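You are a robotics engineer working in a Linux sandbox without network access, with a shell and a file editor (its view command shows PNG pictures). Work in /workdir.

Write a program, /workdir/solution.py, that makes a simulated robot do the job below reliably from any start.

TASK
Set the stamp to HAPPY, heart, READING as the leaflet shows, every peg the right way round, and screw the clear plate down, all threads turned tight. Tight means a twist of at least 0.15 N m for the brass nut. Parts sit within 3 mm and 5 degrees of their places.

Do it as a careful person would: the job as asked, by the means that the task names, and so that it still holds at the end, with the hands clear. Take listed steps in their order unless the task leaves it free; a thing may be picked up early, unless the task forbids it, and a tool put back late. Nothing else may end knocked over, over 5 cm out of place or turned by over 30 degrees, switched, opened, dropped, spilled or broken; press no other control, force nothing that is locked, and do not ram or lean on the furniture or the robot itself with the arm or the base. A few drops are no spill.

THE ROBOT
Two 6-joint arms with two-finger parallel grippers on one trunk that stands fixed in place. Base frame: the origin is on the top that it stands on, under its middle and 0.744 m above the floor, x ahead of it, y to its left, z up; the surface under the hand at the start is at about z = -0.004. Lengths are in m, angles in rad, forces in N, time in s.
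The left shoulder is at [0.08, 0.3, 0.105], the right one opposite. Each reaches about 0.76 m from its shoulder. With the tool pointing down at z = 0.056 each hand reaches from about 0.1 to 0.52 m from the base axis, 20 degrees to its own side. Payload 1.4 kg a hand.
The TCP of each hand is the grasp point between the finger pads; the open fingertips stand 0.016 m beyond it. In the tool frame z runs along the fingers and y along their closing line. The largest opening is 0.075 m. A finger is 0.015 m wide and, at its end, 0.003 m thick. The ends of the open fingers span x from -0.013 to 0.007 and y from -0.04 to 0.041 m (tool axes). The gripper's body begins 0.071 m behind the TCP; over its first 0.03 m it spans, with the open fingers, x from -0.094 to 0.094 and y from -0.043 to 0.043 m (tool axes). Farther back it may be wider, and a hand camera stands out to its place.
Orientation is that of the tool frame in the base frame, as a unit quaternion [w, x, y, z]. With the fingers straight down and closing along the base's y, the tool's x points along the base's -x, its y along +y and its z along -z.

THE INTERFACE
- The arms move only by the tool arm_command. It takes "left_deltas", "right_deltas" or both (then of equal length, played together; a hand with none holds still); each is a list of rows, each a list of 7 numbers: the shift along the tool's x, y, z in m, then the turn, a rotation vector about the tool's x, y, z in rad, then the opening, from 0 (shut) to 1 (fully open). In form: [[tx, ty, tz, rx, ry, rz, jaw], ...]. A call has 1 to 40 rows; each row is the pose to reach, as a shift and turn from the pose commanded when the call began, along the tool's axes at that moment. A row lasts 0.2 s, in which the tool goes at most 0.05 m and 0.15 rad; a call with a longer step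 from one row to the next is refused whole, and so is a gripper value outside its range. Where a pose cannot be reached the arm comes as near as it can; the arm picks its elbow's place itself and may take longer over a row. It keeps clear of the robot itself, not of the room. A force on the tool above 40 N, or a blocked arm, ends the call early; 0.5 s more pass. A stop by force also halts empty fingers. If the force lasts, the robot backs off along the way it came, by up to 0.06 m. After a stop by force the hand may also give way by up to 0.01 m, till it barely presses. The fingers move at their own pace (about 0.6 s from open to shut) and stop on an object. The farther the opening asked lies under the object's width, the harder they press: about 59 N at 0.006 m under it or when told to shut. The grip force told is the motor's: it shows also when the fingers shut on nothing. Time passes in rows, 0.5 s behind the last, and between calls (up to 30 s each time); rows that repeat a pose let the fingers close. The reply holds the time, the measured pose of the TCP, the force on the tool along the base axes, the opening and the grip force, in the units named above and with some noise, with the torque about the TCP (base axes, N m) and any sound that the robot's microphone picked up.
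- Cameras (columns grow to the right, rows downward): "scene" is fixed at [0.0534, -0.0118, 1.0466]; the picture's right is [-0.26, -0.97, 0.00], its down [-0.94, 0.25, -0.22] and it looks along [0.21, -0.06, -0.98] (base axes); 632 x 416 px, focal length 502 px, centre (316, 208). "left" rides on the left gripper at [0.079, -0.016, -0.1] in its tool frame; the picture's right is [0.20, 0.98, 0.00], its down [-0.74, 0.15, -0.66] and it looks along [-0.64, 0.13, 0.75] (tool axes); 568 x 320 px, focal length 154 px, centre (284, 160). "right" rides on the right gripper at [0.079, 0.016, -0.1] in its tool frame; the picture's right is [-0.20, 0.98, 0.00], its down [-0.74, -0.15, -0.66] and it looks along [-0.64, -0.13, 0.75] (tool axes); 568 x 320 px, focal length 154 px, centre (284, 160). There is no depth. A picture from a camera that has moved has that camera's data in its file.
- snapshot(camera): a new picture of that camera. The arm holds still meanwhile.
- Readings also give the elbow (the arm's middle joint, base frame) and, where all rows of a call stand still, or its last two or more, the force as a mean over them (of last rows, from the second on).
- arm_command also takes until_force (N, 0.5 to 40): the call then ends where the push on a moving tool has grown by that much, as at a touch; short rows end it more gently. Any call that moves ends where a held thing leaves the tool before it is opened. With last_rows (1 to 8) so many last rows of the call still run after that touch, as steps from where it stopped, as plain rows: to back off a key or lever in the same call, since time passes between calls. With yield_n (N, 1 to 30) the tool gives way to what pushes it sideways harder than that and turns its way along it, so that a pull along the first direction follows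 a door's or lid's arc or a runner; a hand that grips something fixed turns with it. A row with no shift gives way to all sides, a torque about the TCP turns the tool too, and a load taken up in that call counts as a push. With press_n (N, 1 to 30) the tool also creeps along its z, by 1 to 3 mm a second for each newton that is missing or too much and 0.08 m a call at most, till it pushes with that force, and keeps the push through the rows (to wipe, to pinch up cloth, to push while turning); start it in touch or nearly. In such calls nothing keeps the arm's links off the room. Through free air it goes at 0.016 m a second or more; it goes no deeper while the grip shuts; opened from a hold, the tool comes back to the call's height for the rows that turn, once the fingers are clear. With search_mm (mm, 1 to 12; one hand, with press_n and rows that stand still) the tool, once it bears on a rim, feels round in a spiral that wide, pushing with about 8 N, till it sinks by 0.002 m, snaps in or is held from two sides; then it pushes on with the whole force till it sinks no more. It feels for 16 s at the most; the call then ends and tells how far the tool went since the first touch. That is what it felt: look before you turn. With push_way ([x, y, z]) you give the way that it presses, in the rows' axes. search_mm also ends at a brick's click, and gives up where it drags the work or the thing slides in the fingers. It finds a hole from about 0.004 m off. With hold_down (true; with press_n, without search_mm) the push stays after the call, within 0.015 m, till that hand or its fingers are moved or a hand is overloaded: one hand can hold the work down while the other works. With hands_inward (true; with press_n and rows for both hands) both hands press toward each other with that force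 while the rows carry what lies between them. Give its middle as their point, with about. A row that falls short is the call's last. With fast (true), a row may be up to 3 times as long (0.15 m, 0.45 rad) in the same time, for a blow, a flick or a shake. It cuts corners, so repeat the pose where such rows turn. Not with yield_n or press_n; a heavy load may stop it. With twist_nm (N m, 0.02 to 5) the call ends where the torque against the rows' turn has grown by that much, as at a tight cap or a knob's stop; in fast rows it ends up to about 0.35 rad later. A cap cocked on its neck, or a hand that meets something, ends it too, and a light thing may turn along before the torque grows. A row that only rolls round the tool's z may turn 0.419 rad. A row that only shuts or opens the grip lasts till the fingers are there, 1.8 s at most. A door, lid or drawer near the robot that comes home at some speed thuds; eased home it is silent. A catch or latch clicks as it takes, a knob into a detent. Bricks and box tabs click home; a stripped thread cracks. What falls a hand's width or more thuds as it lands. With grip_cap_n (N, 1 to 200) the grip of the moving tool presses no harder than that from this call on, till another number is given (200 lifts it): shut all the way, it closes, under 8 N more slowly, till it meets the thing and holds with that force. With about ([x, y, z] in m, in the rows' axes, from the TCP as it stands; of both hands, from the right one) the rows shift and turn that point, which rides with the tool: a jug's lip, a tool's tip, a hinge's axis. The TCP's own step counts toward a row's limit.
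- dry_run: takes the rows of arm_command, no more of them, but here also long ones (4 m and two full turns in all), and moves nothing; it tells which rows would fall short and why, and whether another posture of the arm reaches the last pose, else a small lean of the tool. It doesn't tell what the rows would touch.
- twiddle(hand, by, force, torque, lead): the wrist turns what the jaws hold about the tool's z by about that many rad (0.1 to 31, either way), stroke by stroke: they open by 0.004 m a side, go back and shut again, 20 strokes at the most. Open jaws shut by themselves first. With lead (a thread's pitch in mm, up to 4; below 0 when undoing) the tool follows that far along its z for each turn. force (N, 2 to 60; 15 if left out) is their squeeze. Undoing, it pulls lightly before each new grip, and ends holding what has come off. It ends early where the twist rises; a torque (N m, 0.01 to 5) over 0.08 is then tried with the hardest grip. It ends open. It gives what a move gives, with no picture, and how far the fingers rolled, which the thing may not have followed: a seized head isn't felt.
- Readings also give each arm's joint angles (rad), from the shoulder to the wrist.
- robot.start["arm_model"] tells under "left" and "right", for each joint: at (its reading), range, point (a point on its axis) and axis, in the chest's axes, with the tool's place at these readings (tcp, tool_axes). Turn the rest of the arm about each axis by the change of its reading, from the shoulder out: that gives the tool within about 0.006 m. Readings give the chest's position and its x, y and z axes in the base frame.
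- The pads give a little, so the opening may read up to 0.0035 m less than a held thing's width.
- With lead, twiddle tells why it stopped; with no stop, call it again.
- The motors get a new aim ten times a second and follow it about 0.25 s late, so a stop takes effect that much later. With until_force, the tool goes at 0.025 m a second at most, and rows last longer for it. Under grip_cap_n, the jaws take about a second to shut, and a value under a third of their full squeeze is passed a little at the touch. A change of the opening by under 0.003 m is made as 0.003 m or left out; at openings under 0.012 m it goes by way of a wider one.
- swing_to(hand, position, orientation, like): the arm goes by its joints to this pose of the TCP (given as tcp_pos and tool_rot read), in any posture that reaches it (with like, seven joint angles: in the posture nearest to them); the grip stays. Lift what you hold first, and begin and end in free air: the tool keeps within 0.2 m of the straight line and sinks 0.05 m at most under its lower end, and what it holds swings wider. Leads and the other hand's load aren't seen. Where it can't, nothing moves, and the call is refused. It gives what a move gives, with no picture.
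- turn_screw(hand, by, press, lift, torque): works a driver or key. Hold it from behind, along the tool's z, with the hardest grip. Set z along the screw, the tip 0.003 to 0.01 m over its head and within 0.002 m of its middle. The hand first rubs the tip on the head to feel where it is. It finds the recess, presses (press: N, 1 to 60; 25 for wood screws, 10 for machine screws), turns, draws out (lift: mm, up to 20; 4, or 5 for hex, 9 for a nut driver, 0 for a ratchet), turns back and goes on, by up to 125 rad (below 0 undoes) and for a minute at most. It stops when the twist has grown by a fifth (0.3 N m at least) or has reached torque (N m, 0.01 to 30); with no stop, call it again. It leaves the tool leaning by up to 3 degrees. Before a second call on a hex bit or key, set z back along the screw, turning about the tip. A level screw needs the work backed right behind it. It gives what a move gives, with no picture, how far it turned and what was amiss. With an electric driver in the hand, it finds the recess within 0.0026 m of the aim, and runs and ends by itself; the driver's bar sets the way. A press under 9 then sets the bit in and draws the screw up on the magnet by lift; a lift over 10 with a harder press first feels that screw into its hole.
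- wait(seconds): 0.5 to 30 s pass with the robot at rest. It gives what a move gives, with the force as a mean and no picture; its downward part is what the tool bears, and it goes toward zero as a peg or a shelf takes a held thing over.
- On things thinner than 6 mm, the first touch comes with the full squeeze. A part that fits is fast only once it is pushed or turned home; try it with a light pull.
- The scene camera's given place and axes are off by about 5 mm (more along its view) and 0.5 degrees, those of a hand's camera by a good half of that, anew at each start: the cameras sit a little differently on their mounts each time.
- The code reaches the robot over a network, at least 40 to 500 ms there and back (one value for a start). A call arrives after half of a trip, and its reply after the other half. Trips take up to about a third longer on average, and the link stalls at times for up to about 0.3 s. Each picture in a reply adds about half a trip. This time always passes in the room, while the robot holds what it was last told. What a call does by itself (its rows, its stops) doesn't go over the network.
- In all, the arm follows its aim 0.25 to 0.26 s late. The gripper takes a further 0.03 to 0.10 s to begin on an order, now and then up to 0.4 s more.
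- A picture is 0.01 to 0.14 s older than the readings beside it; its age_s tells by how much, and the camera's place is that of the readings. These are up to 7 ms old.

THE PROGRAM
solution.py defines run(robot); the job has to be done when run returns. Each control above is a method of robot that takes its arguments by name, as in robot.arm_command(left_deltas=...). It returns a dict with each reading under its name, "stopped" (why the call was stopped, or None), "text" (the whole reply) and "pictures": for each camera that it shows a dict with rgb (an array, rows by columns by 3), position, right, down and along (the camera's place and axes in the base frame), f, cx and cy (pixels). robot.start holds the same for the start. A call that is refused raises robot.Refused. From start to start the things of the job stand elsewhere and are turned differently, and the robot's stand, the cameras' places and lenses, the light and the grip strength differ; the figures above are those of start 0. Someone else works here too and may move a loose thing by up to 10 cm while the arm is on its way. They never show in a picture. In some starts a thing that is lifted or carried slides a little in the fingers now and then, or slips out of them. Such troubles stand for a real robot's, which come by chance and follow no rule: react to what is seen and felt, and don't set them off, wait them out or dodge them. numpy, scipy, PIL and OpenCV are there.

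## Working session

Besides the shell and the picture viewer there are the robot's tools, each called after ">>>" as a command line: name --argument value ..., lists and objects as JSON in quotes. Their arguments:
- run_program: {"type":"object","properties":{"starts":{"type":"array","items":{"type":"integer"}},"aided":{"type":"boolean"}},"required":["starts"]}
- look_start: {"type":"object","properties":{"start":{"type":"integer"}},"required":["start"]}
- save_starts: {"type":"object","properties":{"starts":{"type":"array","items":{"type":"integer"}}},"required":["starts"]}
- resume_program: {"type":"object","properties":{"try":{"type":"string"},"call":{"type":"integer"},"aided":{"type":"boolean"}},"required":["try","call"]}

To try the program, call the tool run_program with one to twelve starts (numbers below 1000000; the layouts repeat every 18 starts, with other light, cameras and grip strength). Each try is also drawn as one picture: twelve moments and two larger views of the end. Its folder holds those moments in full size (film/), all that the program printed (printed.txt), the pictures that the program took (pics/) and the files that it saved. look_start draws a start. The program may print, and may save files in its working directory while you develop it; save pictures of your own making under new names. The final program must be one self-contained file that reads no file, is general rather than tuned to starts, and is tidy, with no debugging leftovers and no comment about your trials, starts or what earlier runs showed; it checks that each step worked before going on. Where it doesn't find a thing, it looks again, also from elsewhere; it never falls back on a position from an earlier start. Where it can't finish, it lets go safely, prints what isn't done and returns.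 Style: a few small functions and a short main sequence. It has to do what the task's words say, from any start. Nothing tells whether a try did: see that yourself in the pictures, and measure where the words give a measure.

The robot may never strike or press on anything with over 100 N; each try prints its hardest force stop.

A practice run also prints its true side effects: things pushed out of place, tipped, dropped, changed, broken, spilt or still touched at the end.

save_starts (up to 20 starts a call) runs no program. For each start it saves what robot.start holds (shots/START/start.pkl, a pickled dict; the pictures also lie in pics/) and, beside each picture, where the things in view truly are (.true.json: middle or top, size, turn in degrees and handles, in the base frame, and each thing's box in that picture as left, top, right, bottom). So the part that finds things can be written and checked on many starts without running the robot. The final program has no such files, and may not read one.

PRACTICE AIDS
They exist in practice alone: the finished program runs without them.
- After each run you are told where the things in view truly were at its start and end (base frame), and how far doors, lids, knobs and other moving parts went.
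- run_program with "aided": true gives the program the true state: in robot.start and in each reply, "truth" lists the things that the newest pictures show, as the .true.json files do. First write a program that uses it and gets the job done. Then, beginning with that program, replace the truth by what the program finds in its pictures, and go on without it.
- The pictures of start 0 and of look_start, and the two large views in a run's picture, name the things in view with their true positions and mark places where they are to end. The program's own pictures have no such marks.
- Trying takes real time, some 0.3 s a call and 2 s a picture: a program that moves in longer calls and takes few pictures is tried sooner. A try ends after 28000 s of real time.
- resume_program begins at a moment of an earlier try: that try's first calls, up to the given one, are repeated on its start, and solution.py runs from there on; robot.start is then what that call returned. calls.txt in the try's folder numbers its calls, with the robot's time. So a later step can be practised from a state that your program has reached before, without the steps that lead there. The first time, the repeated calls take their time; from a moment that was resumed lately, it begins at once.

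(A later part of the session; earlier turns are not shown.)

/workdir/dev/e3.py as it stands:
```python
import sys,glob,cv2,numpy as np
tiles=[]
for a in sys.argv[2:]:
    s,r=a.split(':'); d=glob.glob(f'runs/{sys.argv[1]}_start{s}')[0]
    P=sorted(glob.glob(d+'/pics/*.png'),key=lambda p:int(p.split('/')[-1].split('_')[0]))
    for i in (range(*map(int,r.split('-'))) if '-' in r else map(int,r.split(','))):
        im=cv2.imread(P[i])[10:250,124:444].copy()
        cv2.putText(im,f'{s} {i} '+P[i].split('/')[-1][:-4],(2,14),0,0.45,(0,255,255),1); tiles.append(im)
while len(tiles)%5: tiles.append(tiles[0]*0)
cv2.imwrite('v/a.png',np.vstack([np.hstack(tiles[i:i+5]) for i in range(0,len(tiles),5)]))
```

View /workdir/v/c.png

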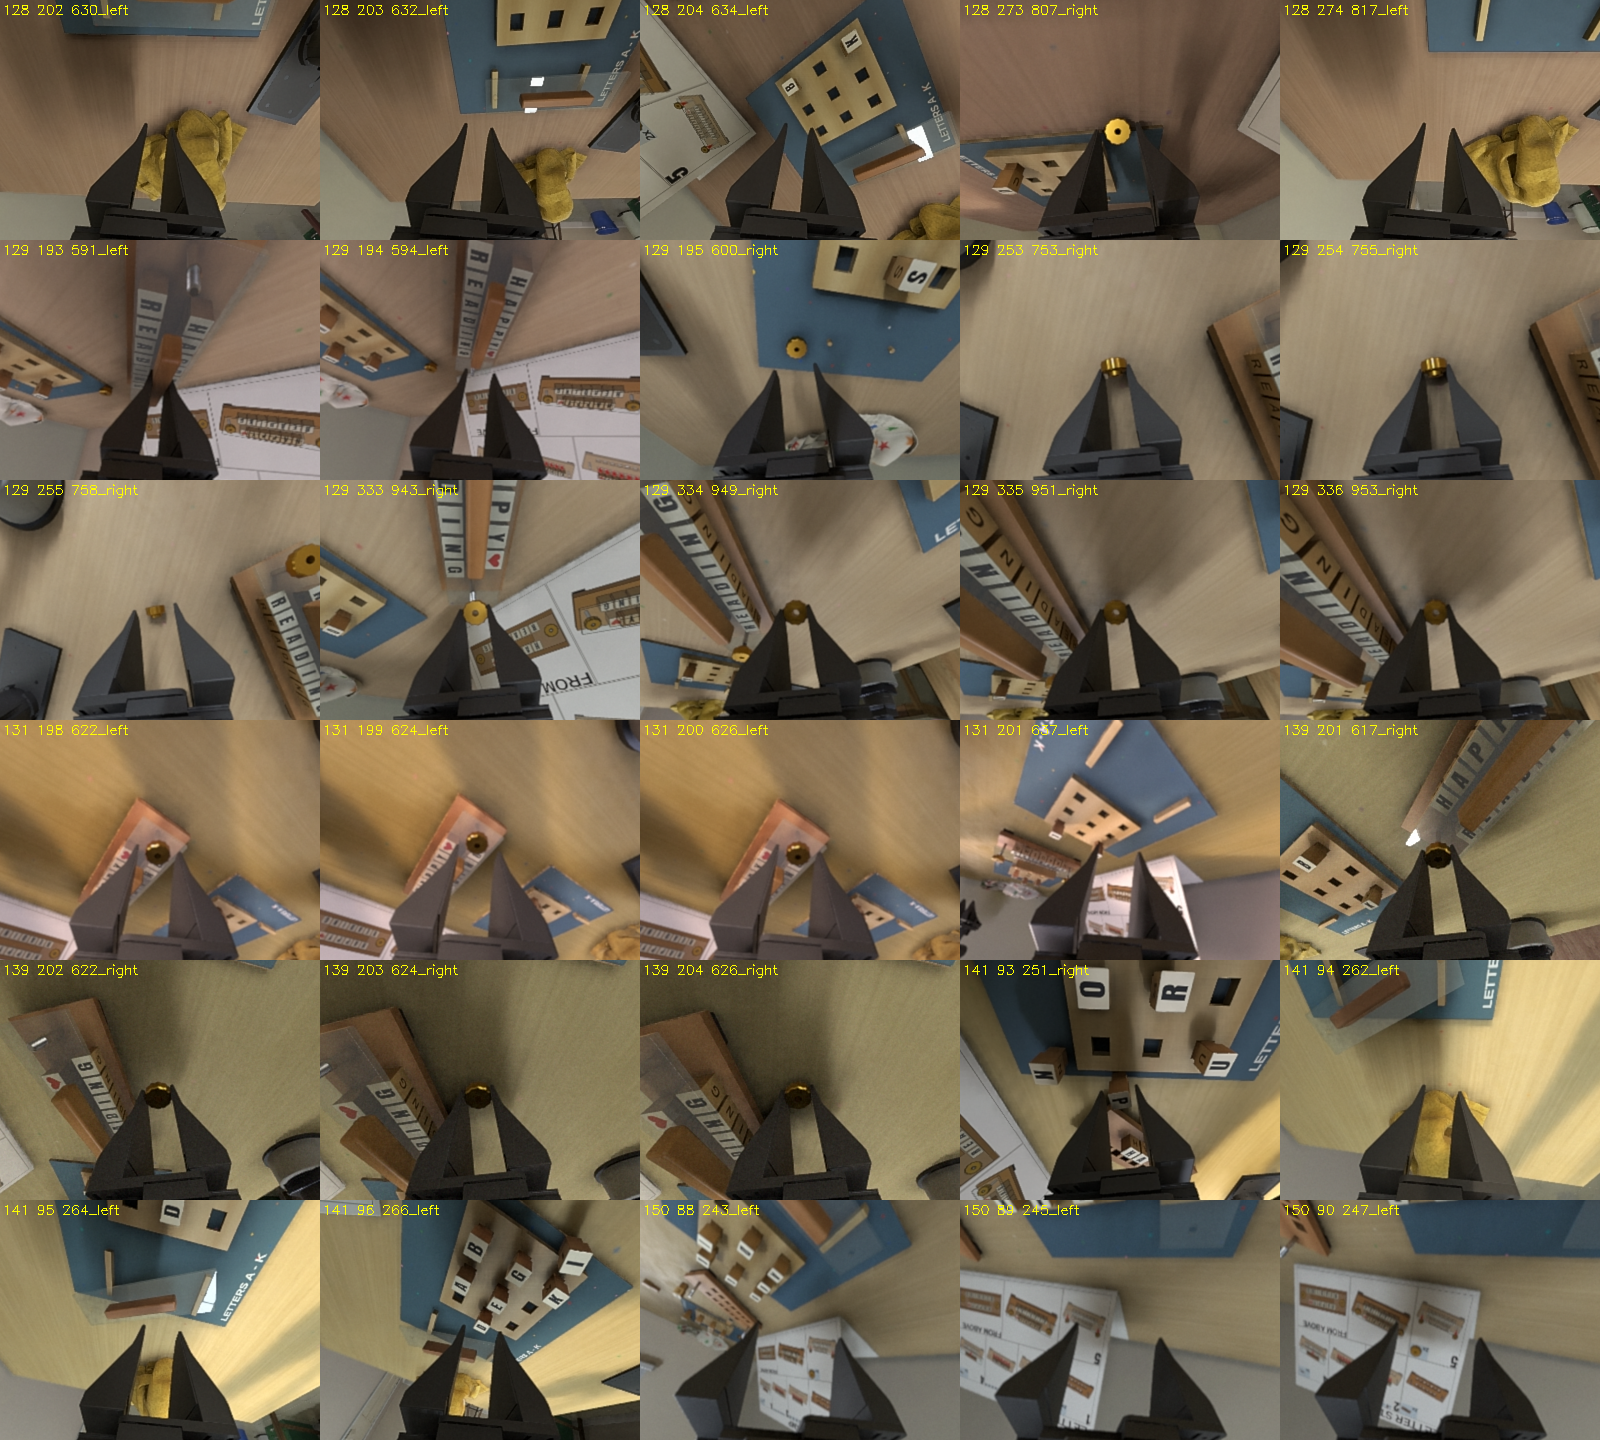

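View /workdir/v/b.png

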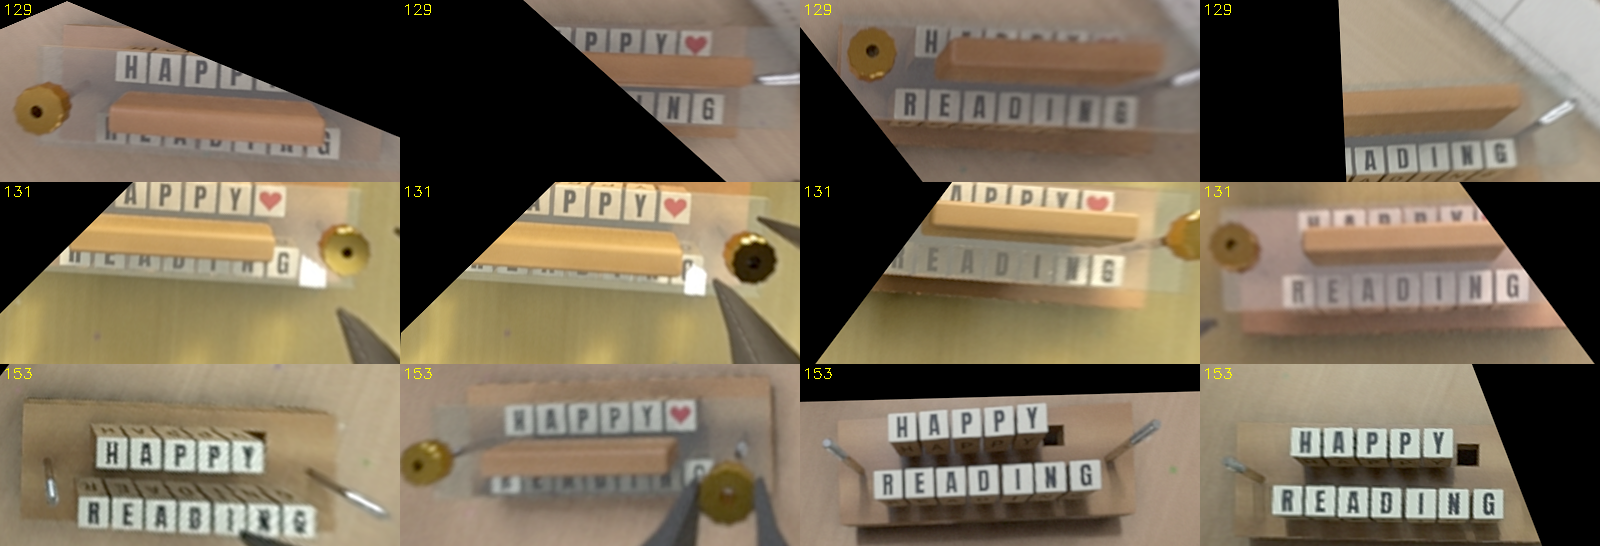

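```bash
cd /workdir && python3 dev/e3.py 040 128:198-202 150:84-88; cmp solution.py runs/040_start153/solution.py && echo "same as tried"; grep -n -E "open\(|pickle|imwrite|np\.(save|load)|truth|#DEV|import (os|sys)" solution.py; grep -n "print(" solution.py; grep -l Setback runs/039_*/printed.txt runs/040_*/printed.txt | wc -l; cat runs/039_*/printed.txt runs/040_*/printed.txt | cut -c1-60 | sort | uniq -c; sed -n '618,628p' runs/040_start128/calls.txt
```

```text
same as tried
1774:            print(f"Setback: {trouble}.")
1780:    print(f"Not done: {', '.join(steps)}." if steps else "The stamp is set and screwed down.")
11
      2 Setback: no peg with the heart was found within reach.
      2 Setback: the N is no longer where it was.
      1 Setback: the holder is no longer where it was.
      1 Setback: the left arm was stopped: stopped in row 5 (left ha
      1 Setback: the nut did not go in.
      3 Setback: the nut is no longer where it was.
      2 Setback: the right arm was stopped: stopped in row 10 (right
      1 Setback: the right arm was stopped: stopped in row 8 (right 
      1 Setback: the right arm was stopped: stopped in row 9 (right 
      1 Setback: turning a nut was stopped: stopped in row 6 (left h
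     20 The stamp is set and screwed down.
618 1608.5 s snapshot
619 1611.3 s arm_command
620 1611.7 s snapshot
621 1614.5 s arm_command
622 1615.0 s snapshot
623 1618.1 s arm_command
624 1618.6 s snapshot
625 1622.8 s arm_command
626 1623.2 s snapshot
627 1626.6 s arm_command
628 1627.1 s snapshot
```

View /workdir/v/a.png

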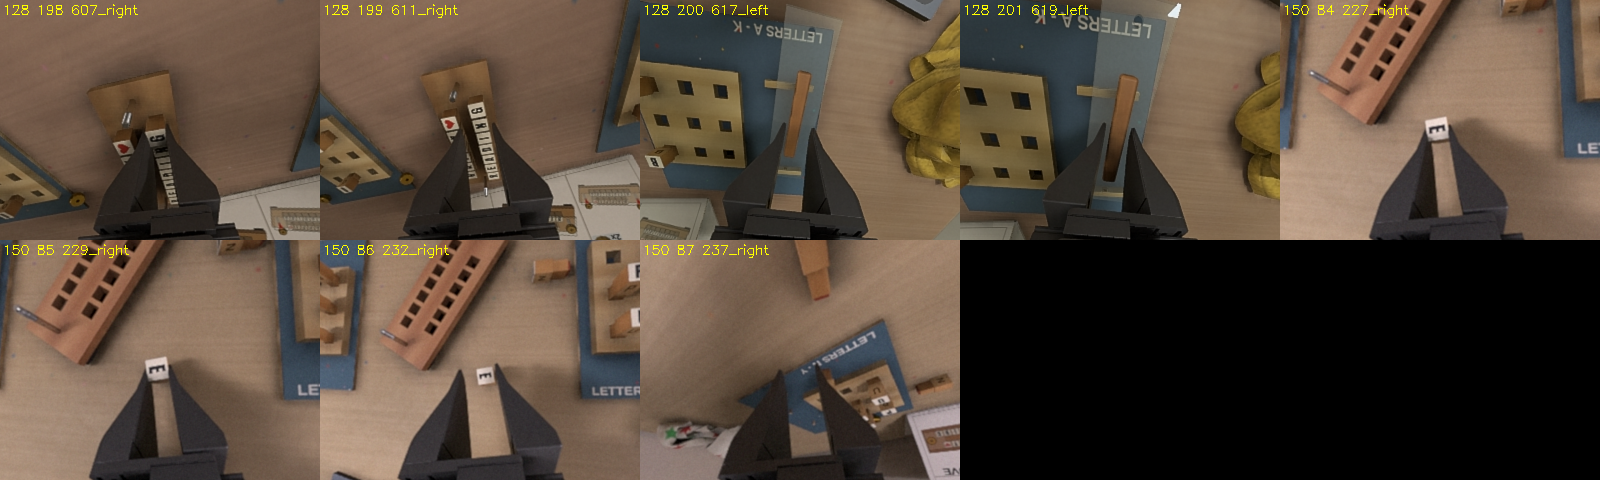

